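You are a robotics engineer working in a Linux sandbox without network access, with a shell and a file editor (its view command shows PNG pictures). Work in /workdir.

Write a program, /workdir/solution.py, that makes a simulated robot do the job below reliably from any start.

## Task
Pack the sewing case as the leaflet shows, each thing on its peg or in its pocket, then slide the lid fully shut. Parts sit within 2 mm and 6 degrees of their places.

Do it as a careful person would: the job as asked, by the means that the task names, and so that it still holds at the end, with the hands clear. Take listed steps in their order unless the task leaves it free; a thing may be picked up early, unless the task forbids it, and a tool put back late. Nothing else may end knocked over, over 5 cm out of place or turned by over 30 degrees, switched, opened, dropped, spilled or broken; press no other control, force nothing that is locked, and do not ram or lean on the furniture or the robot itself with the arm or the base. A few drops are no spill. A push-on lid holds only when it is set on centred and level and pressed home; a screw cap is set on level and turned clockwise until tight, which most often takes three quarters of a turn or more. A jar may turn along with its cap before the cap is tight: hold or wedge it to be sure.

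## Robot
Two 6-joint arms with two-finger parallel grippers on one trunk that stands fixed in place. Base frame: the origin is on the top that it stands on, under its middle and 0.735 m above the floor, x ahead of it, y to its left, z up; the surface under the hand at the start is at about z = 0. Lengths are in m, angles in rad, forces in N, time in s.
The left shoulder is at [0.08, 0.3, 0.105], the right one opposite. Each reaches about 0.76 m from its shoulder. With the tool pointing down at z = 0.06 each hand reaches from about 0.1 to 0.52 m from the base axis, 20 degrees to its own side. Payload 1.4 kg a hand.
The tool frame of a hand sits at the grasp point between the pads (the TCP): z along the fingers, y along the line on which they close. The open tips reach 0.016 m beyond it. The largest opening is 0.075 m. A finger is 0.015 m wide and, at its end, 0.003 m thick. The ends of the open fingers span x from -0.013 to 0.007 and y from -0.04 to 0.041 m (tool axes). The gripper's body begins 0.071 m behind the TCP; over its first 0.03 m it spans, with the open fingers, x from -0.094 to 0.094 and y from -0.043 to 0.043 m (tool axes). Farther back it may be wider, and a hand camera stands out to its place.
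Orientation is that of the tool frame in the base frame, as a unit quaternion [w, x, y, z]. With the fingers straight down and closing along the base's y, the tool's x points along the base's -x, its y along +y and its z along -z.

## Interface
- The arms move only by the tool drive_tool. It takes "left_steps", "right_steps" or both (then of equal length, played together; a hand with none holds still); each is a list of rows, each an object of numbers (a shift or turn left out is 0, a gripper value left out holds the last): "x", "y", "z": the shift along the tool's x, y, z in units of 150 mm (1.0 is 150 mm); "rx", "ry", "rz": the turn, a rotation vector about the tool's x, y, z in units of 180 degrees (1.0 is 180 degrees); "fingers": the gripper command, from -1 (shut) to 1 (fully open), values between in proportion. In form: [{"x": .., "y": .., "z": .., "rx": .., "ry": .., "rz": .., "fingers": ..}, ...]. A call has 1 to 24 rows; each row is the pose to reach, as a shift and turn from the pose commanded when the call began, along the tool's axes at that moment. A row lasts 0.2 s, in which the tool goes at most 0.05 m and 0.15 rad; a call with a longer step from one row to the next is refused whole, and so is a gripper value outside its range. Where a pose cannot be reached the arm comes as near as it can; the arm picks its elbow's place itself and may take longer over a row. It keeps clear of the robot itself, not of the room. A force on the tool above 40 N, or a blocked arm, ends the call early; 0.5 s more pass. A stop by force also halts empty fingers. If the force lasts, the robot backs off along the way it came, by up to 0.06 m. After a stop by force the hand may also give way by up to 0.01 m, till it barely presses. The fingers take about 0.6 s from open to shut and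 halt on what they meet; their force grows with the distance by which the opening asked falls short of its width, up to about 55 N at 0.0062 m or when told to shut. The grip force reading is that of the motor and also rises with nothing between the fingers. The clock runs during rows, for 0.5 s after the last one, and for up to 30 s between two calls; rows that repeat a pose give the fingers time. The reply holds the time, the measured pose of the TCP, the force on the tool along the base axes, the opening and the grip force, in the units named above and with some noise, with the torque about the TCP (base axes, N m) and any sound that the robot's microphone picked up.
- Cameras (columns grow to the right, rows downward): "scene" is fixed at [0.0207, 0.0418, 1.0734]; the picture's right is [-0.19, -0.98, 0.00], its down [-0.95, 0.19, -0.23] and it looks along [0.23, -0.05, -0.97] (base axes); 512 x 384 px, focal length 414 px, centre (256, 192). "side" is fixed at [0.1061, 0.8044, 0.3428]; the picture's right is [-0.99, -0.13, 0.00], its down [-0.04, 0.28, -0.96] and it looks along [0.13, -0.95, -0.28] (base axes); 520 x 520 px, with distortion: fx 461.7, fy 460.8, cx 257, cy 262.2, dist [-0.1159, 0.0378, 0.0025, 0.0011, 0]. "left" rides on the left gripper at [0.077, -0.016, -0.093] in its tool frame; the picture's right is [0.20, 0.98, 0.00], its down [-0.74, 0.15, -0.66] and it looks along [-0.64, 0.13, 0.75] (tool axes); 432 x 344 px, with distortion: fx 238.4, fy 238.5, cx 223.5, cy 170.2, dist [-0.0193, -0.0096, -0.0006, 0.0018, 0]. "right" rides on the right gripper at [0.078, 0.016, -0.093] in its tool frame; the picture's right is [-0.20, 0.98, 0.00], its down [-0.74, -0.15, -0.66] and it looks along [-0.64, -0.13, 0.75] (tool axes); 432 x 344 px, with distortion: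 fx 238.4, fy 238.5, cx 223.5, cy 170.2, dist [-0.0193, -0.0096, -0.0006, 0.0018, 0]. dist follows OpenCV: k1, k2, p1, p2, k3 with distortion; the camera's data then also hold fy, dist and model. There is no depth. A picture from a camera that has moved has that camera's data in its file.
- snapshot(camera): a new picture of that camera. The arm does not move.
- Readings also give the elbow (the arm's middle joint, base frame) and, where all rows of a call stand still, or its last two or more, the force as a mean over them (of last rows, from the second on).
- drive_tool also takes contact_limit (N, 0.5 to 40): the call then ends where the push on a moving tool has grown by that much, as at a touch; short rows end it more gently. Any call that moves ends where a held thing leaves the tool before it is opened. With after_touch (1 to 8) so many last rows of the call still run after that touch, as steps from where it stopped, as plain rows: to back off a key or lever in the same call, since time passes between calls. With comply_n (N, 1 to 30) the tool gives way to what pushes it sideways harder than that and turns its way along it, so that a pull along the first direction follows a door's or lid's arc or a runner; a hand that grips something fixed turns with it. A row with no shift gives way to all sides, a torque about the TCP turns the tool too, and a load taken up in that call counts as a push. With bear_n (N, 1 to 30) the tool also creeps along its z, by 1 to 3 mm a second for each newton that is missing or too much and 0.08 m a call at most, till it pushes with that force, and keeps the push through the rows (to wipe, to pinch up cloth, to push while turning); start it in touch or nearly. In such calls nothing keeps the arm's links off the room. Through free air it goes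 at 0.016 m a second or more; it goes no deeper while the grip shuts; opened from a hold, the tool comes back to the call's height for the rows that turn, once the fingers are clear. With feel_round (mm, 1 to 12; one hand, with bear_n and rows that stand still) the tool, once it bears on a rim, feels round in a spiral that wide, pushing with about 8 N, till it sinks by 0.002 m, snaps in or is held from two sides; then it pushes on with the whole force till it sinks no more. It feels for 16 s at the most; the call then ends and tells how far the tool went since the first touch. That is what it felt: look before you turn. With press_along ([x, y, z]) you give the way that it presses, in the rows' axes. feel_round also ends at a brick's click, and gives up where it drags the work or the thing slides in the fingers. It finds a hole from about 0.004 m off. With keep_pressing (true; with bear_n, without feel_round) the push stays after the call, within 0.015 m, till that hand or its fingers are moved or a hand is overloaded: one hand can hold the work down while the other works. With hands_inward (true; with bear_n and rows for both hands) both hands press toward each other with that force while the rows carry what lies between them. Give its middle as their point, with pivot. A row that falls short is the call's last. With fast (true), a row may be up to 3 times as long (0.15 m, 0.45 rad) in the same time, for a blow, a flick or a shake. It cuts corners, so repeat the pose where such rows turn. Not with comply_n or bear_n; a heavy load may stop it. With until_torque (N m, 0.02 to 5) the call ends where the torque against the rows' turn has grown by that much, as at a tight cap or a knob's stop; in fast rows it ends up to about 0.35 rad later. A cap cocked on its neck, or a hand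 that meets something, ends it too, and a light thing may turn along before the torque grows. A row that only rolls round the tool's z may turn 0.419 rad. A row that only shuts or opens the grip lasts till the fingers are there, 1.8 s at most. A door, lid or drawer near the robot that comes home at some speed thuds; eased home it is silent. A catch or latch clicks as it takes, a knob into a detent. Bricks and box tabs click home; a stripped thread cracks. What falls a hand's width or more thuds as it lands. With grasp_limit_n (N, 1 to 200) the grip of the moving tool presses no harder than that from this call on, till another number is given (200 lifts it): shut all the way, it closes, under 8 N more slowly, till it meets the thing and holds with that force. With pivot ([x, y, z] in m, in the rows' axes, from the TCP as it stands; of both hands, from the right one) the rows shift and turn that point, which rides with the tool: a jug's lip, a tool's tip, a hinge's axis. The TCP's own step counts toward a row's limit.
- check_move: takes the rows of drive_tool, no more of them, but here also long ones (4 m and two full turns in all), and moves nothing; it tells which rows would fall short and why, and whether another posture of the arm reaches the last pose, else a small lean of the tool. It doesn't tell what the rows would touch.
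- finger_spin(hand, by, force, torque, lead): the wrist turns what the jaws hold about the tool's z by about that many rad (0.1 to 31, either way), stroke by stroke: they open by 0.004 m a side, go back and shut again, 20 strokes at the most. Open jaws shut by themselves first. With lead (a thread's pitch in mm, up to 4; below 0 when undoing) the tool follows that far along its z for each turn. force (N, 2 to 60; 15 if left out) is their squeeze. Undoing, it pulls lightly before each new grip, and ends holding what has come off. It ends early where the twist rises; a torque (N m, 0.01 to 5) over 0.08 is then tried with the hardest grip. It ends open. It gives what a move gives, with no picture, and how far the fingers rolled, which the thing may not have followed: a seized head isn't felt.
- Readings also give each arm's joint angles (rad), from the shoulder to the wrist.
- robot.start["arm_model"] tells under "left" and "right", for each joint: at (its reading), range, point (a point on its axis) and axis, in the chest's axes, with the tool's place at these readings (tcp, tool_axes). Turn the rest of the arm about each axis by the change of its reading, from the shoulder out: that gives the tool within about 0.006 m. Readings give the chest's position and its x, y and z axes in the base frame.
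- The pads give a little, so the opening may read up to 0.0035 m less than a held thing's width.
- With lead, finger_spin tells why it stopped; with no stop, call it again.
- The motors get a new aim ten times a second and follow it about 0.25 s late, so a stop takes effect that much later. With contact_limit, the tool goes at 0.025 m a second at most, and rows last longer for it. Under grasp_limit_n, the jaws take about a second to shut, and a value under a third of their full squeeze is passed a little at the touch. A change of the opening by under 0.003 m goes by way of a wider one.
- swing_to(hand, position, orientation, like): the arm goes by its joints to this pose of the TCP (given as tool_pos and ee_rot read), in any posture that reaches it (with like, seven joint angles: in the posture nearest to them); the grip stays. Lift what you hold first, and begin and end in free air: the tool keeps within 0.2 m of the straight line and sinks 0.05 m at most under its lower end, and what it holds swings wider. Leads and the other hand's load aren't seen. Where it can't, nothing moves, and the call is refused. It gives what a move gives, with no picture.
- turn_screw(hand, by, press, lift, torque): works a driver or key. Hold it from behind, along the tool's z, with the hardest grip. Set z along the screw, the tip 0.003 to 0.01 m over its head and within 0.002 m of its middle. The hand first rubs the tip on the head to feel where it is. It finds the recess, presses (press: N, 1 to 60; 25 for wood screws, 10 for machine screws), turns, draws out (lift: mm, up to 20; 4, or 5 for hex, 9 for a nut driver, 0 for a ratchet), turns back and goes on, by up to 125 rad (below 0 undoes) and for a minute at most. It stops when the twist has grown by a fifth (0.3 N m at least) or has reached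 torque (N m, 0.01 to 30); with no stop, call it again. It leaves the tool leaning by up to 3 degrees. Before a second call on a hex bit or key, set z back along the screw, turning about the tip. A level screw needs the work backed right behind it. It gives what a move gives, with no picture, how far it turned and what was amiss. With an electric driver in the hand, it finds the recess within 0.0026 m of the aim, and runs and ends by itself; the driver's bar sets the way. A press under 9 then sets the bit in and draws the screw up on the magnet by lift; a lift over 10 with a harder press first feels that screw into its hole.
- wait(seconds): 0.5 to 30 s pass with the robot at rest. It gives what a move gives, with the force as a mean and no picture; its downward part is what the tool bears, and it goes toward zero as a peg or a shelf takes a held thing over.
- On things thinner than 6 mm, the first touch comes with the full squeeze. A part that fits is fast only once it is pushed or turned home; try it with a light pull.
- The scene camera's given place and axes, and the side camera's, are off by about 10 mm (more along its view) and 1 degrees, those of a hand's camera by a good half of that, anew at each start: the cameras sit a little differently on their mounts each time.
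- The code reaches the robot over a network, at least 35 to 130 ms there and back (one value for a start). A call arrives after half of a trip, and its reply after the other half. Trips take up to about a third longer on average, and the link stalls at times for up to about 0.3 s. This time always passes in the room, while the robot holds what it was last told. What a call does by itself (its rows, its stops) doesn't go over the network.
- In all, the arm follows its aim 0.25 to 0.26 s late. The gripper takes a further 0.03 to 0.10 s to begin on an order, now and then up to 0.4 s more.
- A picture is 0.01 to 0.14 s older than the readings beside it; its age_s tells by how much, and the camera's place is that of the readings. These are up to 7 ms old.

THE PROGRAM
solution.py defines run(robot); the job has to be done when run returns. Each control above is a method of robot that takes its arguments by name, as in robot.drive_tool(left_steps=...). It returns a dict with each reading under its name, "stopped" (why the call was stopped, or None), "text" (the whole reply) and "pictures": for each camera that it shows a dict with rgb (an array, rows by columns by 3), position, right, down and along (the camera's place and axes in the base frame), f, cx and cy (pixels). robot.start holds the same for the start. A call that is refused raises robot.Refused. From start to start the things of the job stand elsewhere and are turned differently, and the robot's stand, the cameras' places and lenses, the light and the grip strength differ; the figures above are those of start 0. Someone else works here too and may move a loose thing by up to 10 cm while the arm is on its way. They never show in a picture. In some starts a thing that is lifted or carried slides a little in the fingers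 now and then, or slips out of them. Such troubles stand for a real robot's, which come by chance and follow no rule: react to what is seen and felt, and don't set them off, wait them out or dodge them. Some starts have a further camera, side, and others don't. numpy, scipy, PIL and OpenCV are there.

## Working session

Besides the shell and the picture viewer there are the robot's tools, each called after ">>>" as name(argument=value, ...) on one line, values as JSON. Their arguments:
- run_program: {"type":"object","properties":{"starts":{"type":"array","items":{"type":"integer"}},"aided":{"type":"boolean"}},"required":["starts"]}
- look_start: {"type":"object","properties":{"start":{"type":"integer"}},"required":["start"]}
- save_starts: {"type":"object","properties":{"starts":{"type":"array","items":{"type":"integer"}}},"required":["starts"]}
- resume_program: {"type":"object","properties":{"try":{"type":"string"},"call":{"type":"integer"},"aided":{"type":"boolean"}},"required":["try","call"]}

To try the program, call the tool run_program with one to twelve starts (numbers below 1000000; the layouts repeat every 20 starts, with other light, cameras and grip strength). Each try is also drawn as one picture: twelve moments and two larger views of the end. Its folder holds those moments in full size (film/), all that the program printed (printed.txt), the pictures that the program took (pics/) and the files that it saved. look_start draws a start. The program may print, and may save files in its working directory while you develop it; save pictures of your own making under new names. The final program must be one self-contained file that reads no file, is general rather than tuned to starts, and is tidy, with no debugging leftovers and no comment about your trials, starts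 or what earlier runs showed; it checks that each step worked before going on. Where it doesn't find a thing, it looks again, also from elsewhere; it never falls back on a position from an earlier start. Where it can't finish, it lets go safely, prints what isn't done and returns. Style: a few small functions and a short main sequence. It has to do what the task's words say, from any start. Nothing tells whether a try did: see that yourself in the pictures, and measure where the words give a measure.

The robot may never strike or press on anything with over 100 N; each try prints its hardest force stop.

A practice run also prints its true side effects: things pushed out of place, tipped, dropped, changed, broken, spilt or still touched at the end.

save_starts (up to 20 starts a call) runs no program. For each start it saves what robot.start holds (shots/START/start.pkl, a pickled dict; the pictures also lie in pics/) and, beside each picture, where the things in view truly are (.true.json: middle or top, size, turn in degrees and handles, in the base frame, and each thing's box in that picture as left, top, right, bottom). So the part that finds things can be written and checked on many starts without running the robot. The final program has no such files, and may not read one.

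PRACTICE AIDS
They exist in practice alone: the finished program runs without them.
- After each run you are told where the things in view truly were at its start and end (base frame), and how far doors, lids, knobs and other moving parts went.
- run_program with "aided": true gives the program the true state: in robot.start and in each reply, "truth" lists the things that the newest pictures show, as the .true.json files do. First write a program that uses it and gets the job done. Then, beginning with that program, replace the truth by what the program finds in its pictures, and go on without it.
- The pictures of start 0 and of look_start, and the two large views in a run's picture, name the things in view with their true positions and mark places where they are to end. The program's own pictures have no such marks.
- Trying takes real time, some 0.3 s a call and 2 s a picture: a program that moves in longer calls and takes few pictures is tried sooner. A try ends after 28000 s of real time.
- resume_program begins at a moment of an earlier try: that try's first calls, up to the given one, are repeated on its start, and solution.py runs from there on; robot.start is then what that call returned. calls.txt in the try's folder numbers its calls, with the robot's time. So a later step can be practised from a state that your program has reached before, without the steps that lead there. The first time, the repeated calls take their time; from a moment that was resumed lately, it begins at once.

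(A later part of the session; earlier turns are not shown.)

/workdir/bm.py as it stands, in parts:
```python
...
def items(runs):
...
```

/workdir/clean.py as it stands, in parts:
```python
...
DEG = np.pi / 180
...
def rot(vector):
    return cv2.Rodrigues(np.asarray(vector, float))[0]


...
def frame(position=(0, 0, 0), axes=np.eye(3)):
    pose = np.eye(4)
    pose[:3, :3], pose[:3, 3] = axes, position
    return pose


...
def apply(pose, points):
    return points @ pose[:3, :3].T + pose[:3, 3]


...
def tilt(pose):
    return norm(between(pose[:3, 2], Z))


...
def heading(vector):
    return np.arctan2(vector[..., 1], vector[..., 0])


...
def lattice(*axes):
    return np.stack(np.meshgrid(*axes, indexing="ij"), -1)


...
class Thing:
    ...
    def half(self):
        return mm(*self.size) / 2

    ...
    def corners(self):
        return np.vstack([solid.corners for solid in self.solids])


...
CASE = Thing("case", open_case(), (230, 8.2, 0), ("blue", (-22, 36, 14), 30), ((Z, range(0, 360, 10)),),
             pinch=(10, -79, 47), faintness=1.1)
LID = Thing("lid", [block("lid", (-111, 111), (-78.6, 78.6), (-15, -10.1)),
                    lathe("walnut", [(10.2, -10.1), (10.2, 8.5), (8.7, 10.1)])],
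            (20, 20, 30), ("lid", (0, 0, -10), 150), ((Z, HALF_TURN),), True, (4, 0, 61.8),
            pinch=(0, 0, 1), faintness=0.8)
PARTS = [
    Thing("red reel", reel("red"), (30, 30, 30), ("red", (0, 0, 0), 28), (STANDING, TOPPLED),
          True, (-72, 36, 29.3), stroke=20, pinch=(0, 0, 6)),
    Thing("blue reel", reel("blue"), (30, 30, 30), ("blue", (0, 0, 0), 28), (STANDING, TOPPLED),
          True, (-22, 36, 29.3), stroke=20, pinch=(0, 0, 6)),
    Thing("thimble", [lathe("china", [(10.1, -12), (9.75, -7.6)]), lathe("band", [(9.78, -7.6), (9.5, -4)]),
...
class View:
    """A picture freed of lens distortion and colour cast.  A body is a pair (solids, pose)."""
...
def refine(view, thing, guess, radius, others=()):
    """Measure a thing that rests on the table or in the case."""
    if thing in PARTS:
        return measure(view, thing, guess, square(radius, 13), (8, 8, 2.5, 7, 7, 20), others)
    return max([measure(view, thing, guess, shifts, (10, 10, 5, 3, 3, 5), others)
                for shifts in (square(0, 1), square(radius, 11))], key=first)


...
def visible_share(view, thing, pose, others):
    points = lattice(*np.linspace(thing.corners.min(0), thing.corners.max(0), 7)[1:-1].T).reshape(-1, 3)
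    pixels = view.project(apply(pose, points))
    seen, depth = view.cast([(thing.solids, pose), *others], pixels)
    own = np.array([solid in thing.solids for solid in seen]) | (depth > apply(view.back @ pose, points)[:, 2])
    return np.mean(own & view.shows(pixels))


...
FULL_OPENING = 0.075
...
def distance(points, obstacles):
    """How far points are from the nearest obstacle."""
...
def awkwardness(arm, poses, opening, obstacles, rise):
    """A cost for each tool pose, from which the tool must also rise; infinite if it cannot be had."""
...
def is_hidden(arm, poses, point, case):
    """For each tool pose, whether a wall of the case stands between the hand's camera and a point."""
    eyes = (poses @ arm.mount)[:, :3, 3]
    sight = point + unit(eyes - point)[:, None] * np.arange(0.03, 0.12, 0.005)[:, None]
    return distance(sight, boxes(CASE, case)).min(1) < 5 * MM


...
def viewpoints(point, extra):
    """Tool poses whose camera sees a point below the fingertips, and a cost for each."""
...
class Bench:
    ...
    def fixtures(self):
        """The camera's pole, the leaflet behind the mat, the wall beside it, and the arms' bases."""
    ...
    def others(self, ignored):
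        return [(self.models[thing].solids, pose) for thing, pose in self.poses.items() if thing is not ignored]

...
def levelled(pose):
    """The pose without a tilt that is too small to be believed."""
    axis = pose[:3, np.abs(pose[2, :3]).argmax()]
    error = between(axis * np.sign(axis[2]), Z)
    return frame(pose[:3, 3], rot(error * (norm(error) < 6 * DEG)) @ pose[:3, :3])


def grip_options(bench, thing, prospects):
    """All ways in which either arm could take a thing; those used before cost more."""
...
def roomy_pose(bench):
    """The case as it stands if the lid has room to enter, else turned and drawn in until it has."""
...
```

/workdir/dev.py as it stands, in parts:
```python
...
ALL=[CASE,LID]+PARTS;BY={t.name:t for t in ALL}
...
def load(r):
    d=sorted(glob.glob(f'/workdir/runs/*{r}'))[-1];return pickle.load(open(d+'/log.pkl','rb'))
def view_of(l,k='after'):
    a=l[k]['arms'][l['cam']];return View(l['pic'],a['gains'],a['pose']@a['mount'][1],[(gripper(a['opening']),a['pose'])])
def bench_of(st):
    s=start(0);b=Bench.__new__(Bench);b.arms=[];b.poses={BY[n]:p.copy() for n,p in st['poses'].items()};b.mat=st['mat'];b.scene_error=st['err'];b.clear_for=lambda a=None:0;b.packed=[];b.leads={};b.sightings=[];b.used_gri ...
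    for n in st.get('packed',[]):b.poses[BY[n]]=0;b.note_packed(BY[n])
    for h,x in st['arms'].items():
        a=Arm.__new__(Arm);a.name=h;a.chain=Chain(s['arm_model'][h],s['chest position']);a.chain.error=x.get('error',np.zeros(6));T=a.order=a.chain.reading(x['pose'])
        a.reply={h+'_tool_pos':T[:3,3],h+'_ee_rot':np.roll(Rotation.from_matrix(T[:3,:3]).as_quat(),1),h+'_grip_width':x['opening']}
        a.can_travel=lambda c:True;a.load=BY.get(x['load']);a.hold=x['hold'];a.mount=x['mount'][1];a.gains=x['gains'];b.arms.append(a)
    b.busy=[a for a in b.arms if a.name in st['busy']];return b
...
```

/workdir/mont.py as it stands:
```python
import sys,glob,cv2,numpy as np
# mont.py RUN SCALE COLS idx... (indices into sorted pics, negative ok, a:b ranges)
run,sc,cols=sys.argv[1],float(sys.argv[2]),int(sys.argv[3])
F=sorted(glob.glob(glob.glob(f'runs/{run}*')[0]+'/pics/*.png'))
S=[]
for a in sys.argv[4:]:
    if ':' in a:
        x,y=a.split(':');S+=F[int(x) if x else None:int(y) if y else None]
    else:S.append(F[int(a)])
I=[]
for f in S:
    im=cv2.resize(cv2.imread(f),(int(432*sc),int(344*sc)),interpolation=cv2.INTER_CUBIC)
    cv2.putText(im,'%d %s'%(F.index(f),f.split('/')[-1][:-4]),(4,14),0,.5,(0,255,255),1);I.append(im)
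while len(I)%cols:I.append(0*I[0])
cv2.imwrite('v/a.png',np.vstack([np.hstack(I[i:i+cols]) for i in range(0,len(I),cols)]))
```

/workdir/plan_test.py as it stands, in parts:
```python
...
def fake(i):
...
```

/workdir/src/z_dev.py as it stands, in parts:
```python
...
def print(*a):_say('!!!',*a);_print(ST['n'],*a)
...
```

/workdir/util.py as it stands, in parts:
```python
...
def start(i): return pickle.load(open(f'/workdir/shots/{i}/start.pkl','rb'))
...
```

>>> run_program(starts=[60,61,62,63,64,65,66,67,68,69,71,72], aided=true)

```text
start 60: the program ran to its end; ended at 475 s after 237 calls; force stops 0; side effects: none; picture: runs/027_start60/film.png
truly, at the start (base frame, m): wooden sewing case middle [0.385, -0.033, 0.035], turned -90.0 degrees; red cotton reel middle [0.38, 0.231, 0.021], turned 157.0 degrees; blue cotton reel middle [0.502, -0.174, 0.021], turned 155.0 degrees; china thimble middle [0.407, 0.167, 0.018], turned 82.0 degrees; tomato pincushion middle [0.185, 0.162, 0.021], turned 155.0 degrees; round pocket tape middle [0.177, -0.328, 0.014], turned 10.0 degrees; beeswax block middle [0.391, 0.307, 0.017], turned -52.0 degrees; green needle case middle [0.25, -0.023, 0.014], turned 177.0 degrees; sliding lid middle [0.328, -0.399, 0.019], turned 91.0 degrees; sewing case project board middle [0.355, -0.063, 0.003], turned -90.0 degrees; sewing case leaflet middle [0.643, -0.121, 0.133], turned -90.0 degrees
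truly, at the end (base frame, m): wooden sewing case middle [0.387, -0.116, 0.035], turned -90.0 degrees; red cotton reel middle [0.38, 0.231, 0.021], turned 157.0 degrees; blue cotton reel middle [0.502, -0.174, 0.021], turned 155.0 degrees; china thimble middle [0.407, 0.167, 0.018], turned 82.0 degrees; tomato pincushion middle [0.185, 0.162, 0.021], turned 155.0 degrees; round pocket tape middle [0.177, -0.328, 0.014], turned 10.0 degrees; beeswax block middle [0.391, 0.307, 0.017], turned -52.0 degrees; green needle case middle [0.25, -0.023, 0.014], turned 177.0 degrees; sliding lid middle [0.328, -0.399, 0.019], turned 91.0 degrees; folded pink t-shirt middle [0.247, 0.745, 0.031], turned -89.0 degrees; folded pink t-shirt middle [0.25, 0.749, 0.01], turned -91.0 degrees; sewing case project board middle [0.355, -0.063, 0.003], turned -90.0 degrees
235 Stopped because the blue reel is nowhere to be seen. Not in place: red reel, blue reel, thimble, tape, pincushion, wax, needle case, lid.

start 61: the program ran to its end; ended at 444 s after 273 calls; force stops 0; side effects: none; picture: runs/027_start61/film.png
truly, at the start (base frame, m): wooden sewing case middle [0.367, 0.05, 0.035], turned -91.0 degrees; red cotton reel middle [0.407, 0.458, 0.015], turned 166.0 degrees; blue cotton reel middle [0.183, -0.036, 0.021], turned 90.0 degrees; china thimble middle [0.238, 0.223, 0.018], turned -64.0 degrees; tomato pincushion middle [0.195, 0.155, 0.023], turned 146.0 degrees; round pocket tape middle [0.224, -0.126, 0.017], turned -85.0 degrees; beeswax block middle [0.347, 0.324, 0.02], turned -7.0 degrees; green needle case middle [0.232, 0.061, 0.014], turned 178.0 degrees; sliding lid middle [0.38, -0.284, 0.019], turned -71.0 degrees;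 sewing case project board middle [0.337, 0.02, 0.003], turned -91.0 degrees; sewing case leaflet middle [0.631, 0.016, 0.133], turned -89.0 degrees
truly, at the end (base frame, m): wooden sewing case middle [0.367, 0.05, 0.035], turned -91.0 degrees; red cotton reel middle [0.404, 0.122, 0.035], turned 46.0 degrees; blue cotton reel middle [0.403, 0.071, 0.035], turned 162.0 degrees; china thimble middle [0.407, 0.029, 0.032], turned -6.0 degrees; tomato pincushion middle [0.389, -0.012, 0.029], turned 164.0 degrees; round pocket tape middle [0.339, 0.114, 0.023], turned -160.0 degrees; beeswax block middle [0.361, 0.05, 0.026], turned -90.0 degrees; green needle case middle [0.321, 0.014, 0.022], turned -163.0 degrees; sliding lid middle [0.367, 0.046, 0.066], turned -91.0 degrees; sewing case project board middle [0.337, 0.02, 0.003], turned -91.0 degrees

start 62: the program ran to its end; ended at 493 s after 306 calls; force stops 0; side effects: none; picture: runs/027_start62/film.png
truly, at the start (base frame, m): wooden sewing case middle [0.385, -0.08, 0.035], turned -90.0 degrees; red cotton reel middle [0.479, 0.122, 0.021], turned -94.0 degrees; blue cotton reel middle [0.196, -0.075, 0.021], turned 92.0 degrees; china thimble middle [0.346, 0.188, 0.018], turned -61.0 degrees; tomato pincushion middle [0.152, 0.074, 0.017], turned 115.0 degrees; round pocket tape middle [0.246, -0.44, 0.017], turned 93.0 degrees; beeswax block middle [0.407, 0.252, 0.018], turned 129.0 degrees; green needle case middle [0.25, -0.07, 0.014], turned 180.0 degrees; sliding lid middle [0.415, -0.338, 0.019], turned -90.0 degrees; sewing case project board middle [0.355, -0.11, 0.003], turned -90.0 degrees; sewing case leaflet middle [0.637, -0.157, 0.133], turned -90.0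 degrees; folded pink t-shirt middle [0.247, 0.695, 0.031], turned -89.0 degrees
truly, at the end (base frame, m): wooden sewing case middle [0.385, -0.08, 0.035], turned -90.0 degrees; red cotton reel middle [0.421, -0.008, 0.035], turned -137.0 degrees; blue cotton reel middle [0.421, -0.058, 0.035], turned 30.0 degrees; china thimble middle [0.426, -0.099, 0.032], turned -16.0 degrees; tomato pincushion middle [0.406, -0.142, 0.029], turned 128.0 degrees; round pocket tape middle [0.357, -0.016, 0.023], turned 62.0 degrees; beeswax block middle [0.379, -0.079, 0.026], turned 90.0 degrees; green needle case middle [0.339, -0.116, 0.022], turned -163.0 degrees; sliding lid middle [0.385, -0.084, 0.066], turned -90.0 degrees; folded pink t-shirt middle [0.247, 0.695, 0.031], turned -89.0 degrees; sewing case project board middle [0.355, -0.11, 0.003], turned -90.0 degrees

start 63: the program ran to its end; ended at 510 s after 313 calls; force stops 0; side effects: none; picture: runs/027_start63/film.png
truly, at the start (base frame, m): wooden sewing case middle [0.385, -0.03, 0.035], turned -90.0 degrees; red cotton reel middle [0.41, 0.378, 0.015], turned 102.0 degrees; blue cotton reel middle [0.198, -0.389, 0.021], turned 9.0 degrees; china thimble middle [0.288, 0.278, 0.018], turned -141.0 degrees; tomato pincushion middle [0.479, 0.284, 0.023], turned -104.0 degrees; round pocket tape middle [0.117, -0.044, 0.011], turned -107.0 degrees; beeswax block middle [0.221, 0.17, 0.02], turned -37.0 degrees; green needle case middle [0.25, -0.02, 0.014], turned -175.0 degrees; sliding lid middle [0.4, -0.312, 0.019], turned 94.0 degrees; sewing case project board middle [0.355, -0.06, 0.003], turned -90.0 degrees; sewing case leaflet middle [0.631, -0.016, 0.133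], turned -89.0 degrees
truly, at the end (base frame, m): wooden sewing case middle [0.385, -0.03, 0.035], turned -90.0 degrees; red cotton reel middle [0.421, 0.042, 0.035], turned -5.0 degrees; blue cotton reel middle [0.421, -0.008, 0.035], turned 105.0 degrees; china thimble middle [0.425, -0.049, 0.032], turned -111.0 degrees; tomato pincushion middle [0.407, -0.091, 0.029], turned -178.0 degrees; round pocket tape middle [0.357, 0.035, 0.023], turned -74.0 degrees; beeswax block middle [0.379, -0.03, 0.026], turned -90.0 degrees; green needle case middle [0.339, -0.065, 0.022], turned -162.0 degrees; sliding lid middle [0.385, -0.034, 0.066], turned 90.0 degrees; folded pink t-shirt middle [0.247, 0.745, 0.031], turned -89.0 degrees; folded pink t-shirt middle [0.25, 0.749, 0.01], turned -91.0 degrees; sewing case project board middle [0.355, -0.06, 0.003], turned -90.0 degrees

start 64: the program ran to its end; ended at 540 s after 339 calls; force stops 0; side effects: none; picture: runs/027_start64/film.png
truly, at the start (base frame, m): wooden sewing case middle [0.335, 0.12, 0.035], turned -90.0 degrees; red cotton reel middle [0.282, 0.416, 0.021], turned 138.0 degrees; blue cotton reel middle [0.155, -0.047, 0.021], turned 178.0 degrees; china thimble middle [0.157, 0.039, 0.018], turned 176.0 degrees; tomato pincushion middle [0.185, 0.383, 0.023], turned 18.0 degrees; round pocket tape middle [0.2, -0.164, 0.017], turned 111.0 degrees; beeswax block middle [0.184, 0.457, 0.014], turned -9.0 degrees; green needle case middle [0.2, 0.13, 0.014], turned -177.0 degrees; sliding lid middle [0.365, -0.138, 0.019], turned -90.0 degrees; sewing case project board middle [0.305, 0.09, 0.003], turned -90.0 degrees; sewing case leaflet middle [0.585, 0.077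, 0.133], turned -90.0 degrees
truly, at the end (base frame, m): wooden sewing case middle [0.335, 0.12, 0.035], turned -90.0 degrees; red cotton reel middle [0.371, 0.192, 0.035], turned 15.0 degrees; blue cotton reel middle [0.371, 0.142, 0.035], turned -106.0 degrees; china thimble middle [0.375, 0.101, 0.032], turned -114.0 degrees; tomato pincushion middle [0.358, 0.057, 0.029], turned -124.0 degrees; round pocket tape middle [0.307, 0.184, 0.023], turned 125.0 degrees; beeswax block middle [0.329, 0.12, 0.026], turned -90.0 degrees; green needle case middle [0.289, 0.084, 0.022], turned -163.0 degrees; sliding lid middle [0.335, 0.116, 0.066], turned -90.0 degrees; sewing case project board middle [0.305, 0.09, 0.003], turned -90.0 degrees

start 65: the program ran to its end; ended at 557 s after 363 calls; force stops 0; side effects: none; picture: runs/027_start65/film.png
truly, at the start (base frame, m): wooden sewing case middle [0.36, 0.013, 0.035], turned -106.0 degrees; red cotton reel middle [0.393, 0.23, 0.021], turned 89.0 degrees; blue cotton reel middle [0.123, -0.021, 0.018], turned -119.0 degrees; china thimble middle [0.15, 0.134, 0.018], turned -131.0 degrees; tomato pincushion middle [0.435, 0.332, 0.021], turned 155.0 degrees; round pocket tape middle [0.182, -0.154, 0.017], turned 126.0 degrees; beeswax block middle [0.139, 0.218, 0.019], turned -129.0 degrees; green needle case middle [0.196, 0.021, 0.014], turned -178.0 degrees; sliding lid middle [0.357, -0.271, 0.019], turned -82.0 degrees; sewing case project board middle [0.3, -0.022, 0.003], turned -91.0 degrees; sewing case leaflet middle [0.591, 0.009, 0.133], turned -92.0 degrees
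truly, at the end (base frame, m): wooden sewing case middle [0.36, 0.013, 0.035], turned -106.0 degrees; red cotton reel middle [0.414, 0.072, 0.035], turned -4.0 degrees; blue cotton reel middle [0.401, 0.024, 0.035], turned -157.0 degrees; china thimble middle [0.392, -0.017, 0.032], turned -126.0 degrees; tomato pincushion middle [0.364, -0.053, 0.029], turned 10.0 degrees; round pocket tape middle [0.351, 0.083, 0.023], turned -132.0 degrees; beeswax block middle [0.354, 0.015, 0.026], turned -106.0 degrees; green needle case middle [0.305, -0.008, 0.022], turned -172.0 degrees; sliding lid middle [0.359, 0.009, 0.066], turned -106.0 degrees; folded pink t-shirt middle [0.197, 0.795, 0.031], turned -89.0 degrees; folded pink t-shirt middle [0.2, 0.799, 0.01], turned -91.0 degrees; sewing case project board middle [0.3, -0.022, 0.003], turned -91.0 degrees

start 66: the program ran to its end; ended at 491 s after 305 calls; force stops 0; side effects: none; picture: runs/027_start66/film.png
truly, at the start (base frame, m): wooden sewing case middle [0.375, 0.052, 0.035], turned -92.0 degrees; red cotton reel middle [0.473, 0.442, 0.015], turned 175.0 degrees; blue cotton reel middle [0.244, -0.052, 0.021], turned -50.0 degrees; china thimble middle [0.343, 0.332, 0.018], turned 178.0 degrees; tomato pincushion middle [0.206, 0.21, 0.023], turned 145.0 degrees; round pocket tape middle [0.211, -0.29, 0.017], turned -162.0 degrees; beeswax block middle [0.44, 0.353, 0.02], turned 85.0 degrees; green needle case middle [0.241, 0.068, 0.014], turned 174.0 degrees; sliding lid middle [0.382, -0.291, 0.019], turned 176.0 degrees; sewing case project board middle [0.344, 0.024, 0.003], turned -92.0 degrees; sewing case leaflet middle [0.637, 0.008, 0.133], turned -90.0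 degrees
truly, at the end (base frame, m): wooden sewing case middle [0.375, 0.053, 0.035], turned -92.0 degrees; red cotton reel middle [0.414, 0.123, 0.035], turned 65.0 degrees; blue cotton reel middle [0.412, 0.073, 0.035], turned 83.0 degrees; china thimble middle [0.414, 0.031, 0.032], turned 172.0 degrees; tomato pincushion middle [0.395, -0.01, 0.029], turned 145.0 degrees; round pocket tape middle [0.35, 0.117, 0.023], turned 137.0 degrees; beeswax block middle [0.369, 0.053, 0.026], turned -91.0 degrees; green needle case middle [0.328, 0.019, 0.022], turned -165.0 degrees; sliding lid middle [0.375, 0.049, 0.066], turned 88.0 degrees; sewing case project board middle [0.344, 0.024, 0.003], turned -92.0 degrees

start 67: the program ran to its end; ended at 487 s after 309 calls; force stops 0; side effects: none; picture: runs/027_start67/film.png
truly, at the start (base frame, m): wooden sewing case middle [0.385, -0.03, 0.035], turned -90.0 degrees; red cotton reel middle [0.44, 0.156, 0.021], turned 98.0 degrees; blue cotton reel middle [0.288, -0.182, 0.021], turned 16.0 degrees; china thimble middle [0.109, 0.007, 0.012], turned 143.0 degrees; tomato pincushion middle [0.363, 0.228, 0.023], turned 135.0 degrees; round pocket tape middle [0.147, -0.124, 0.011], turned -125.0 degrees; beeswax block middle [0.254, 0.058, 0.02], turned -28.0 degrees; green needle case middle [0.25, -0.02, 0.014], turned -175.0 degrees; sliding lid middle [0.398, -0.317, 0.019], turned -5.0 degrees; sewing case project board middle [0.355, -0.06, 0.003], turned -90.0 degrees; sewing case leaflet middle [0.64, -0.073, 0.133], turned -92.0 degrees
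truly, at the end (base frame, m): wooden sewing case middle [0.385, -0.03, 0.035], turned -90.0 degrees; red cotton reel middle [0.421, 0.042, 0.035], turned 22.0 degrees; blue cotton reel middle [0.421, -0.008, 0.035], turned -31.0 degrees; china thimble middle [0.425, -0.049, 0.032], turned 68.0 degrees; tomato pincushion middle [0.407, -0.092, 0.029], turned 74.0 degrees; round pocket tape middle [0.356, 0.034, 0.023], turned -170.0 degrees; beeswax block middle [0.379, -0.03, 0.026], turned -90.0 degrees; green needle case middle [0.339, -0.066, 0.022], turned -163.0 degrees; sliding lid middle [0.385, -0.034, 0.066], turned -90.0 degrees; sewing case project board middle [0.355, -0.06, 0.003], turned -90.0 degrees

start 68: the program ran to its end; ended at 565 s after 359 calls; force stops 0; side effects: none; picture: runs/027_start68/film.png
truly, at the start (base frame, m): wooden sewing case middle [0.371, 0.05, 0.035], turned -90.0 degrees; red cotton reel middle [0.242, 0.344, 0.021], turned -106.0 degrees; blue cotton reel middle [0.228, -0.051, 0.021], turned -176.0 degrees; china thimble middle [0.471, 0.395, 0.009], turned 179.0 degrees; tomato pincushion middle [0.331, 0.386, 0.02], turned -5.0 degrees; round pocket tape middle [0.137, -0.135, 0.011], turned -83.0 degrees; beeswax block middle [0.444, 0.322, 0.02], turned 81.0 degrees; green needle case middle [0.236, 0.06, 0.014], turned -178.0 degrees; sliding lid middle [0.388, -0.305, 0.019], turned -105.0 degrees; sewing case project board middle [0.341, 0.02, 0.003], turned -90.0 degrees; sewing case leaflet middle [0.635, 0.004, 0.133], turned -88.0 degrees
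truly, at the end (base frame, m): wooden sewing case middle [0.371, 0.05, 0.035], turned -90.0 degrees; red cotton reel middle [0.407, 0.123, 0.035], turned 149.0 degrees; blue cotton reel middle [0.407, 0.073, 0.035], turned -116.0 degrees; china thimble middle [0.411, 0.031, 0.032], turned -170.0 degrees; tomato pincushion middle [0.393, -0.012, 0.029], turned -104.0 degrees; round pocket tape middle [0.343, 0.115, 0.023], turned -111.0 degrees; beeswax block middle [0.365, 0.05, 0.026], turned -90.0 degrees; green needle case middle [0.325, 0.015, 0.022], turned -162.0 degrees; sliding lid middle [0.372, 0.047, 0.066], turned -90.0 degrees; sewing case project board middle [0.341, 0.02, 0.003], turned -90.0 degrees
76 Trying again: the left arm stopped: stopped in row 11 (left hand): the held thing left the tool; the commanded pose is now the measured one

start 69: the program ran to its end; ended at 516 s after 316 calls; force stops 0; side effects: none; picture: runs/027_start69/film.png
truly, at the start (base frame, m): wooden sewing case middle [0.335, 0.02, 0.035], turned -90.0 degrees; red cotton reel middle [0.404, 0.18, 0.021], turned 96.0 degrees; blue cotton reel middle [0.135, -0.2, 0.019], turned 61.0 degrees; china thimble middle [0.201, -0.047, 0.018], turned -151.0 degrees; tomato pincushion middle [0.157, 0.18, 0.023], turned -99.0 degrees; round pocket tape middle [0.152, -0.273, 0.017], turned -19.0 degrees; beeswax block middle [0.228, 0.225, 0.02], turned -43.0 degrees; green needle case middle [0.2, 0.03, 0.014], turned -177.0 degrees; sliding lid middle [0.365, -0.238, 0.019], turned -90.0 degrees; sewing case leaflet middle [0.597, -0.086, 0.133], turned -90.0 degrees; sewing case project board middle [0.305, -0.01, 0.003], turned -90.0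 degrees
truly, at the end (base frame, m): wooden sewing case middle [0.335, 0.02, 0.035], turned -90.0 degrees; blue cotton reel middle [0.371, 0.042, 0.035], turned 104.0 degrees; china thimble middle [0.375, 0.0, 0.032], turned -152.0 degrees; tomato pincushion middle [0.357, -0.043, 0.029], turned -79.0 degrees; round pocket tape middle [0.308, 0.084, 0.023], turned -138.0 degrees; beeswax block middle [0.329, 0.02, 0.026], turned -90.0 degrees; green needle case middle [0.289, -0.016, 0.022], turned -163.0 degrees; sliding lid middle [0.335, 0.016, 0.066], turned -90.0 degrees; folded pink t-shirt middle [0.2, 0.799, 0.01], turned -91.0 degrees; sewing case project board middle [0.305, -0.01, 0.003], turned -90.0 degrees

start 71: the program ran to its end; ended at 482 s after 289 calls; force stops 0; side effects: none; picture: runs/027_start71/film.png
truly, at the start (base frame, m): wooden sewing case middle [0.359, 0.039, 0.035], turned -90.0 degrees; red cotton reel middle [0.199, 0.319, 0.021], turned -70.0 degrees; blue cotton reel middle [0.189, 0.132, 0.021], turned 115.0 degrees; china thimble middle [0.251, 0.132, 0.018], turned -72.0 degrees; tomato pincushion middle [0.409, 0.227, 0.023], turned 121.0 degrees; round pocket tape middle [0.146, -0.014, 0.011], turned -166.0 degrees; beeswax block middle [0.423, 0.35, 0.02], turned -59.0 degrees; green needle case middle [0.224, 0.049, 0.014], turned -170.0 degrees; sliding lid middle [0.233, -0.322, 0.019], turned 71.0 degrees; sewing case project board middle [0.329, 0.009, 0.003], turned -90.0 degrees; sewing case leaflet middle [0.621, 0.032, 0.133], turned -90.0 degrees
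truly, at the end (base frame, m): wooden sewing case middle [0.359, 0.039, 0.035], turned -90.0 degrees; red cotton reel middle [0.395, 0.111, 0.035], turned -116.0 degrees; blue cotton reel middle [0.395, 0.061, 0.035], turned 177.0 degrees; china thimble middle [0.399, 0.018, 0.032], turned 21.0 degrees; tomato pincushion middle [0.381, -0.023, 0.029], turned 46.0 degrees; round pocket tape middle [0.331, 0.103, 0.023], turned -150.0 degrees; beeswax block middle [0.353, 0.039, 0.026], turned -90.0 degrees; green needle case middle [0.313, 0.004, 0.022], turned -163.0 degrees; sliding lid middle [0.359, 0.035, 0.066], turned 90.0 degrees; sewing case project board middle [0.329, 0.009, 0.003], turned -90.0 degrees
267 Trying again: the lid is not seen shut

start 72: the program ran to its end; ended at 518 s after 321 calls; force stops 0; side effects: none; picture: runs/027_start72/film.png
truly, at the start (base frame, m): wooden sewing case middle [0.364, -0.031, 0.035], turned -88.0 degrees; red cotton reel middle [0.37, 0.214, 0.021], turned 27.0 degrees; blue cotton reel middle [0.176, 0.061, 0.021], turned 134.0 degrees; china thimble middle [0.378, 0.164, 0.018], turned 44.0 degrees; tomato pincushion middle [0.38, 0.304, 0.02], turned -103.0 degrees; round pocket tape middle [0.186, -0.197, 0.017], turned 162.0 degrees; beeswax block middle [0.44, 0.227, 0.02], turned -118.0 degrees; green needle case middle [0.229, -0.026, 0.014], turned -168.0 degrees; sliding lid middle [0.34, -0.287, 0.019], turned 99.0 degrees; sewing case project board middle [0.335, -0.062, 0.003], turned -88.0 degrees; sewing case leaflet middle [0.623, -0.084, 0.133], turned -90.0 degrees; winder project board middle [0.259, -0.06, -0.228], turned -90.0 degrees
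truly, at the end (base frame, m): wooden sewing case middle [0.364, -0.031, 0.035], turned -88.0 degrees; red cotton reel middle [0.398, 0.042, 0.035], turned -16.0 degrees; blue cotton reel middle [0.399, -0.008, 0.035], turned 63.0 degrees; china thimble middle [0.406, -0.049, 0.032], turned -14.0 degrees; tomato pincushion middle [0.389, -0.091, 0.029], turned -171.0 degrees; round pocket tape middle [0.335, 0.032, 0.023], turned 63.0 degrees; beeswax block middle [0.358, -0.031, 0.026], turned 93.0 degrees; green needle case middle [0.32, -0.069, 0.022], turned -160.0 degrees; sliding lid middle [0.364, -0.035, 0.066], turned 92.0 degrees; folded pink t-shirt middle [0.247, 0.745, 0.031], turned -89.0 degrees; folded pink t-shirt middle [0.25, 0.749, 0.01], turned -91.0 degrees; sewing case project board middle [0.335, -0.062, 0.003], turned -88.0 degrees; black lower mast middle [0.189, -0.352, -0.314], turned -90.0 degrees
272 Trying again: the right arm stopped: stopped in row 5 (right hand): the held thing left the tool; the commanded pose is now the measured one
```

```bash
cd /workdir; head -70 runs/027_start60/trace.txt | cut -c1-150; python3 mont.py 027_start60 0.75 4 0:16
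```

```text
  5 pic 0 scene
  5 locate case
  8 pic 1 left
  8   track case True 0.67 [386.7 -34.7   8.9] h-89 t0.8
  8 locate case
 12 pic 2 right
 12   track case True 0.66 [379.2 -49.2   0.3] h-87 t4.4
 12 cal [-0.1  0.9 -0.8  0.3  0.8  1.8] [ 1.1 -1.6  1.7 -4.   0.8  0.7] [393.1 -33.1   7.5] h-87 t0.4
 12 locate lid
 15 pic 3 right
 15   spot lid True 0.70 [ 336.6 -392.7   12.6] h93 t1.8
 15 locate tape
 20 pic 4 left
 20   spot thimble False 0.34 -
 20   spot tape True 0.77 [ 180.3 -336.7   20. ] h5 t8.1
 20 locate blue reel
 25 pic 5 right
 25   track case False 0.22 [393.1 -33.1   7.5] h-87 t0.4
 25   spot case True 0.72 [ 391.9 -116.1    5.7] h-87 t1.2
 25   spot pincushion False 0.35 -
 25   spot thimble False 0.37 -
 25   spot red reel False 0.31 -
 25   spot blue reel False 0.34 -
 30 pic 6 left
 33 pic 7 left
 33   track case True 0.73 [ 392.  -115.     7.1] h-87 t0.4
 33   spot wax False 0.31 -
 33   spot pincushion False 0.32 -
 33   spot red reel False 0.35 -
 33   spot blue reel False 0.32 -
 37 pic 8 right
 40 pic 9 right
 43 pic 10 right
 47 pic 11 left
 47   spot wax True 0.85 [386.8 321.1  15.3] h132 t5.1
 50 pic 12 left
 53 pic 13 left
 56 pic 14 left
 56   spot pincushion True 0.65 [189.1 162.4  21.9] h6 t11.3
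 56   spot thimble True 0.86 [415.2 176.2  16.6] h0 t1.2
 56   spot red reel False 0.38 -
 59 pic 15 left
 59   spot red reel True 0.74 [382.3 234.9  19.4] h2 t1.1
 63 pic 16 left
 66 pic 17 left
 66   track case True 0.65 [ 400.3 -111.8    8.2] h-87 t0.8
 66   spot needle case True 0.72 [257.  -25.2  14.2] h92 t3.3
 69 pic 18 left
 69   track case True 0.65 [ 396.8 -115.5    4.2] h-87 t0.3
 69   spot blue reel False 0.35 -
 72 pic 19 left
 72   track case True 0.71 [ 392.5 -118.2    6.2] h-87 t0.4
 72   spot blue reel False 0.31 -
 75 pic 20 left
 78 pic 21 left
 83 pic 22 right
 83   track case True 0.67 [ 389.2 -113.6    4.6] h-87 t0.8
 83   spot blue reel False 0.34 -
 86 pic 23 right
 86   track case True 0.70 [ 395.5 -115.3    8.1] h-87 t0.6
 86   spot blue reel False 0.32 -
 91 pic 24 left
 94 pic 25 scene
 97 pic 26 right
 97   track case True 0.63 [ 392.4 -114.6    6.1] h-87 t0.3
 97   spot blue reel False 0.33 -
102 pic 27 left
105 pic 28 left
105   track case True 0.73 [ 392.4 -115.4    7.1] h-87 t0.4
105   spot blue reel False 0.30 -
```

View /workdir/v/a.png

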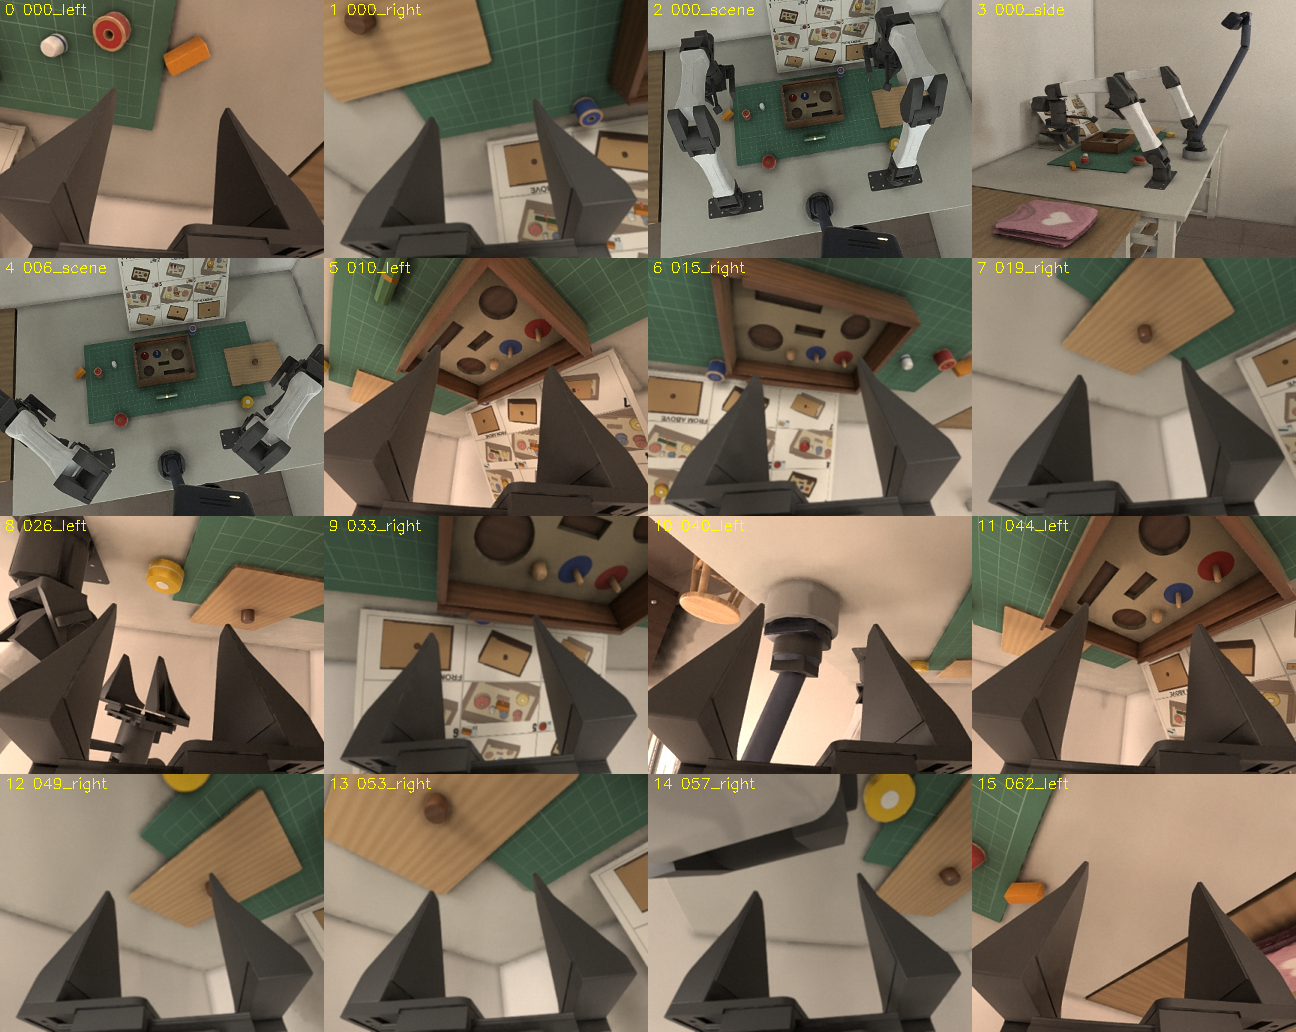

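```bash
cd /workdir && cat dev.py; python3 mont.py 027_start60 1.2 2 27 29 30 26; grep -n "scene" -A3 runs/027_start60/trace.txt | tail -12
```

```text
from util import *
import os,time
for f in sorted(glob.glob('/workdir/src/[a-i]_*.py')):exec(compile(open(f).read(),f,'exec'))
TN={'case':'wooden sewing case','lid':'sliding lid','red reel':'red cotton reel','blue reel':'blue cotton reel','thimble':'china thimble','tape':'round pocket tape','pincushion':'tomato pincushion','wax':'beeswax block','needle case':'green needle case'}
ALL=[CASE,LID]+PARTS;BY={t.name:t for t in ALL}
def draw(v,bodies,s=2,box=None,flip=True):
    im=bright(np.clip(cv2.resize(v.rgb,None,fx=s,fy=s,interpolation=cv2.INTER_CUBIC),0,255));c=v.size*s/2
    for k,(S,T) in enumerate(bodies):
        P=v.edges(S,T,bodies[:k]+bodies[k+1:],3.0 if s>1 else 5)[0]
        uv=(v.project(apply(T,P))+0.5)*s-0.5
        for p in uv:cv2.circle(im,tuple(np.round(p*16).astype(int)),10,[(0,255,255),(255,0,255),(255,255,0)][k%3],-1,cv2.LINE_AA,4)
        if k==0 and len(uv):c=uv.mean(0)
    if box: im=cv2.getRectSubPix(im,(box,box),tuple(map(float,c)))
    return np.ascontiguousarray(im[::-1,::-1] if flip else im)
def readpose(r,h):
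    w,x,y,z=r[h+'_ee_rot'];return frame(r[h+'_tool_pos'],Rotation.from_quat([x,y,z,w]).as_matrix())
def load(r):
    d=sorted(glob.glob(f'/workdir/runs/*{r}'))[-1];return pickle.load(open(d+'/log.pkl','rb'))
def view_of(l,k='after'):
    a=l[k]['arms'][l['cam']];return View(l['pic'],a['gains'],a['pose']@a['mount'][1],[(gripper(a['opening']),a['pose'])])
def bench_of(st):
    s=start(0);b=Bench.__new__(Bench);b.arms=[];b.poses={BY[n]:p.copy() for n,p in st['poses'].items()};b.mat=st['mat'];b.scene_error=st['err'];b.clear_for=lambda a=None:0;b.packed=[];b.leads={};b.sightings=[];b.used_grips=[];b.lenience=dict.fromkeys(ALL,1.);b.models={t:t for t in ALL}
    for n in st.get('packed',[]):b.poses[BY[n]]=0;b.note_packed(BY[n])
    for h,x in st['arms'].items():
        a=Arm.__new__(Arm);a.name=h;a.chain=Chain(s['arm_model'][h],s['chest position']);a.chain.error=x.get('error',np.zeros(6));T=a.order=a.chain.reading(x['pose'])
        a.reply={h+'_tool_pos':T[:3,3],h+'_ee_rot':np.roll(Rotation.from_matrix(T[:3,:3]).as_quat(),1),h+'_grip_width':x['opening']}
        a.can_travel=lambda c:True;a.load=BY.get(x['load']);a.hold=x['hold'];a.mount=x['mount'][1];a.gains=x['gains'];b.arms.append(a)
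    b.busy=[a for a in b.arms if a.name in st['busy']];return b
def support(v,solids,pose,others,s=2):
    pts,nr,wi,be=v.edges(solids,pose,others);px=v.project(apply(pose,pts));o,st=v.steps_across(px,nr,wi,be,3);w=(st/(1+(o/.9)**2)**2).max(1)
    im=bright(np.clip(cv2.resize(v.rgb,None,fx=s,fy=s,interpolation=cv2.INTER_CUBIC),0,255))
    for p,a,b in zip((px+.5)*s-.5,w,st.max(1)):cv2.circle(im,tuple(np.round(p*16).astype(int)),14,(0,255,0) if a>.25 else (0,80,255) if b>.25 else (255,0,0),-1,cv2.LINE_AA,4)
    return np.ascontiguousarray(im[::-1,::-1])
3-  8 pic 1 left
4-  8   track case True 0.67 [386.7 -34.7   8.9] h-89 t0.8
--
63: 94 pic 25 scene
64- 97 pic 26 right
65- 97   track case True 0.63 [ 392.4 -114.6    6.1] h-87 t0.3
66- 97   spot blue reel False 0.33 -
--
96:166 pic 46 scene
97-169 pic 47 right
98-169   track case True 0.64 [ 392.8 -115.     5.8] h-87 t0.4
99-169   spot blue reel False 0.34 -
```

View /workdir/v/a.png

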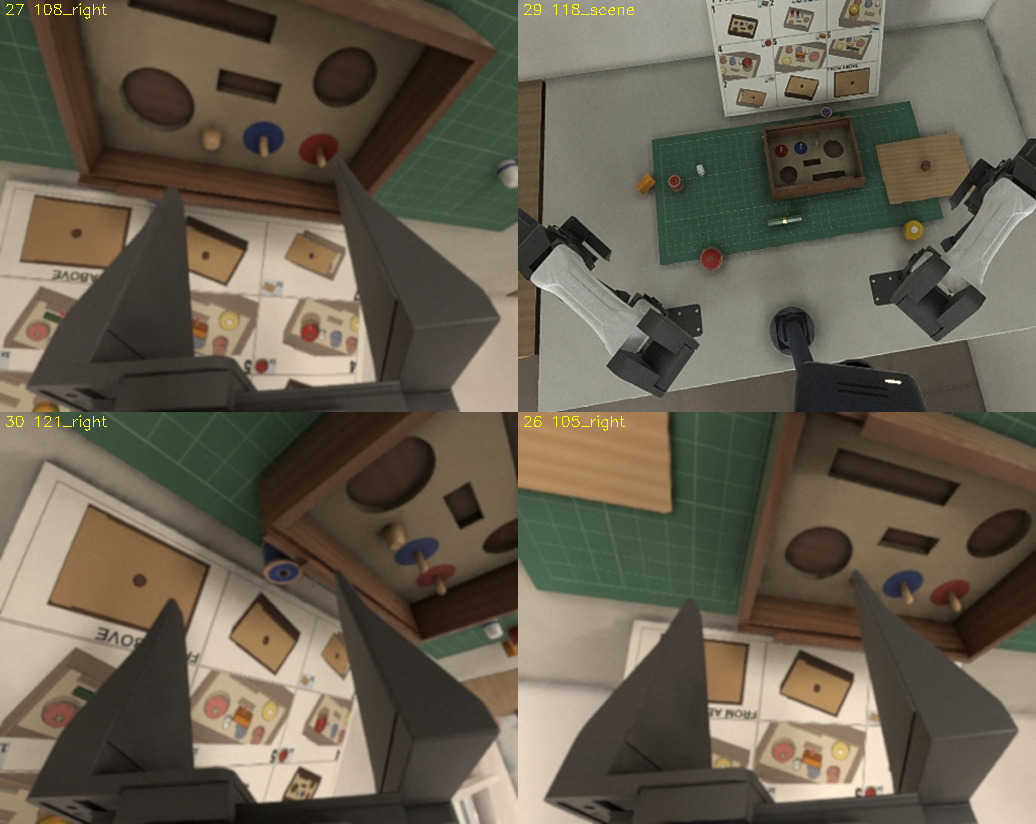

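```bash
cd /workdir && cat plan_test.py | head -40; cat > t.py <<'E'
from dev import *
np.set_printoptions(precision=2,suppress=True)
L=load('027_start60')['log'];l=L[26];b=bench_of(l['after']);v=view_of(l);P=BY['blue reel']
g=frame([.507,-.168,.021]);s,p=refine(v,P,g,.02,b.others(P));print(s,p[:3,3]*1000,tilt(p)/DEG,visible_share(v,P,p,b.others(P)))
print((inv(b.poses[CASE])@p)[:3,3]*1000,'true 58 115 15', b.mat)
b.poses[P]=p
o=sorted(grip_options(b,P,part_prospects),key=first);print(len(o))
for x in o[:5]:print(x.cost,x.arm.name,x.opening,tilt(x.tool)/DEG,heading(x.tool[:3,0])/DEG)
for ex in(0,.02):
  poses,costs=viewpoints(p[:3,3],ex)
  for arm in b.arms:
    c=costs+awkwardness(arm,poses,FULL_OPENING,b.fixtures(),.01);h=is_hidden(arm,poses,p[:3,3],b.poses[CASE]);print(arm.name,np.isfinite(c).sum(),c.min(),(np.isfinite(c)&~h).sum(),c[~h].min())
E
OMP_NUM_THREADS=1 python3 t.py
```

```text
from dev import *
def fake(i):
    s=start(i);tr=truth(i);tr={**truth((i+20)%40),**tr};b=Bench.__new__(Bench);b.arms=[];b.packed=[];b.busy=[];b.poses={}
    for h in('left','right'):
        a=Arm.__new__(Arm);a.name=h;a.reply=dict(s);a.chain=Chain(s['arm_model'][h],s['chest position']);a.order=a.pose;a.can_travel=lambda c:True;a.load=None;b.arms.append(a)
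    b.clear_for=lambda a:0
    m=np.array(tr['sewing case project board']['centre'][:2]);b.mat=(m-[.16,.35],m+[.16,.35])
    for t in ALL:
        if TN[t.name] not in tr:continue
        x=tr[TN[t.name]];c=np.array(x['centre']);R=rot(Z*(x['yaw']+90*(t.name=='needle case'))*DEG)
        if t is CASE:c[2]=.006
        if t is LID:c[2]+=.0025
        if x['tilt']>60 and t.name!='needle case':R=R@rot(X*np.pi/2) if t.name=='wax' else rot(X*np.pi/2)
        b.poses[t]=frame(c,R)
    return b
def put(a,T):
    a.order=T;a.reply[a.name+'_tool_pos']=T[:3,3];a.reply[a.name+'_ee_rot']=np.roll(Rotation.from_matrix(T[:3,:3]).as_quat(),1)
if __name__=='__main__':
  for i in range(int(sys.argv[1]),int(sys.argv[2])):
    b=fake(i);row='%2d'%i;t0=time.time()
    for t in PARTS:
        row+=' |'+t.name[:3]
        if t not in b.poses:continue
        try:
          for k in range(4):
            a,T,w=choose_grip(b,t,part_prospects);a.load=t;a.hold=squared(t,inv(T)@b.poses[t]);o=w;w=width_between_pads(t,a.hold);put(a,T);a.reply[a.name+'_grip_width']=w
            c=placing_costs(b,a,t,a.hold).min();ln=np.arcsin(-T[2,0])/DEG
            row+=' %s%.0f:%.1f'%(a.name[0],ln,awkwardness(a,T[None],o,b.obstacles(t),.025)[0])
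            if is_toppled(t,b.poses[t]) or c>np.min(list(lean_costs(b,t).values()))+DETOUR+2:
                P=choose_rest(b,a)@a.hold;row+=' >(%d,%d,t%d)'%(*(P[:2,3]*1000),tilt(P)/DEG)
                b.poses[t]=P if tilt(P)>1 else frame(P[:3,3],rot(Z*heading(P[:3,0])))
            else:row+='+%.1f'%c;break
        except Trouble as e:row+=' FAIL '+str(e)
        b.poses[t]=seats(t,b.poses[CASE])[0]
    print(row,'%.0fs'%(time.time()-t0))
0.42433855695951345 [ 510.09 -167.22   20.27] 5.148843592855594 0.696
[ 59.31 114.47  14.23] true 58 115 15 (array([ 0.2 , -0.41]), array([0.52, 0.29]))
52
0.24636842108253332 right 0.046 169.99999999904063 -179.9999999999963
0.604137975811655 right 0.046 169.9999999990454 -164.99999999999733
0.8400462061686031 right 0.046 159.99999999955182 -179.99999999999235
0.9216930055377413 right 0.046 169.99999999903454 165.00000000000446
2.246368421082533 right 0.038 169.99999999904063 -179.9999999999963
left 26 3.656539114677393 3 5.728394930466178
right 63 2.1949492400604065 1 4.177992566095098
left 29 4.056180915899638 4 5.276652222525965
right 57 2.595686384310073 0 inf
```

```bash
cd /workdir && cat > mc.py <<'E'
from plan_test import *
def fake2(i):
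    b=fake(i);s=start(i);b.used_grips=b.visited=[];b.models={t:t for t in ALL}
    for a in b.arms:a.mount=inv(a.pose)@View(s['pictures'][a.name],np.ones(3)).pose
    return b
def gap(b,t):
    pts=apply(b.poses[t],lattice(*np.linspace(t.corners.min(0),t.corners.max(0),15).T).reshape(-1,3) if t not in PARTS or not t.is_round else t.corners)
    g=1
    for o,p in b.poses.items():
        if o is t:continue
        lo,hi=o.corners.min(0),o.corners.max(0);q=frame(p[:3,3]*[1,1,0],rot(Z*heading(p[:3,0])))
        g=min(g,distance(pts,[(q,np.r_[(hi-lo)[:2]/2,1],o.half[0]*(o.is_round and o in PARTS))]).min())
    return min(g,distance(pts,b.fixtures()).min())
rng=np.random.default_rng(1)
if __name__=='__main__':
 for i in range(int(sys.argv[1]),int(sys.argv[2])):
    b=fake2(i);P0={t:p.copy() for t,p in b.poses.items()};n=0;bad=[]
    while n<24:
        t=CASE if n<8 else LID if n<10 else PARTS[n%7]
        if t not in P0:n+=1;continue
        b.poses={t:p.copy() for t,p in P0.items()};b.packed=[]
        for k in range(200):
            b.poses[t]=frame(rot(Z*rng.uniform(0,6.28))@X*rng.uniform(.04,.1))@P0[t]
            if gap(b,t)>.008:break
        n+=1
        if k==199:continue
        for p in PARTS:
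            if p in b.poses and (t in(p,CASE,LID)):
                o=grip_options(b,p,part_prospects)
                if not o:bad.append((t.name,(b.poses[t][:2,3]*1000).round().tolist(),p.name))
            b.packed.append(p);b.poses.pop(p,None) if p is not t else 0
        if t in(CASE,LID):
            c=b.poses[CASE]
            if not np.allclose(roomy_pose(b),levelled(c)):
                if not grip_options(b,CASE,case_prospects):bad.append((t.name,(b.poses[t][:2,3]*1000).round().tolist(),'turn'))
                b.poses[CASE]=roomy_pose(b)
            if not grip_options(b,LID,entry_prospects):bad.append((t.name,(b.poses[t][:2,3]*1000).round().tolist(),'LID'))
    print(i,bad,flush=True)
E
export OMP_NUM_THREADS=1; timeout 550 python3 mc.py 0 10 > o1 2>&1 & timeout 550 python3 mc.py 10 20 > o2 2>&1; wait; cat o1 o2 | cut -c1-400
```

```text
0 []
1 []
2 []
3 []
4 []
5 []
6 []
7 []
8 []
9 []
10 [('case', [390.0, -72.0], 'turn'), ('case', [396.0, -67.0], 'turn'), ('case', [413.0, -59.0], 'turn'), ('case', [412.0, -71.0], 'turn'), ('case', [381.0, -76.0], 'turn'), ('case', [393.0, -77.0], 'turn'), ('case', [401.0, -69.0], 'turn')]
11 []
12 []
13 []
14 []
15 []
16 []
17 [('case', [415.0, -105.0], 'turn'), ('case', [409.0, -85.0], 'turn'), ('case', [404.0, -61.0], 'turn'), ('case', [407.0, -82.0], 'turn'), ('case', [396.0, -79.0], 'turn'), ('case', [409.0, -88.0], 'turn')]
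18 []
19 []
```

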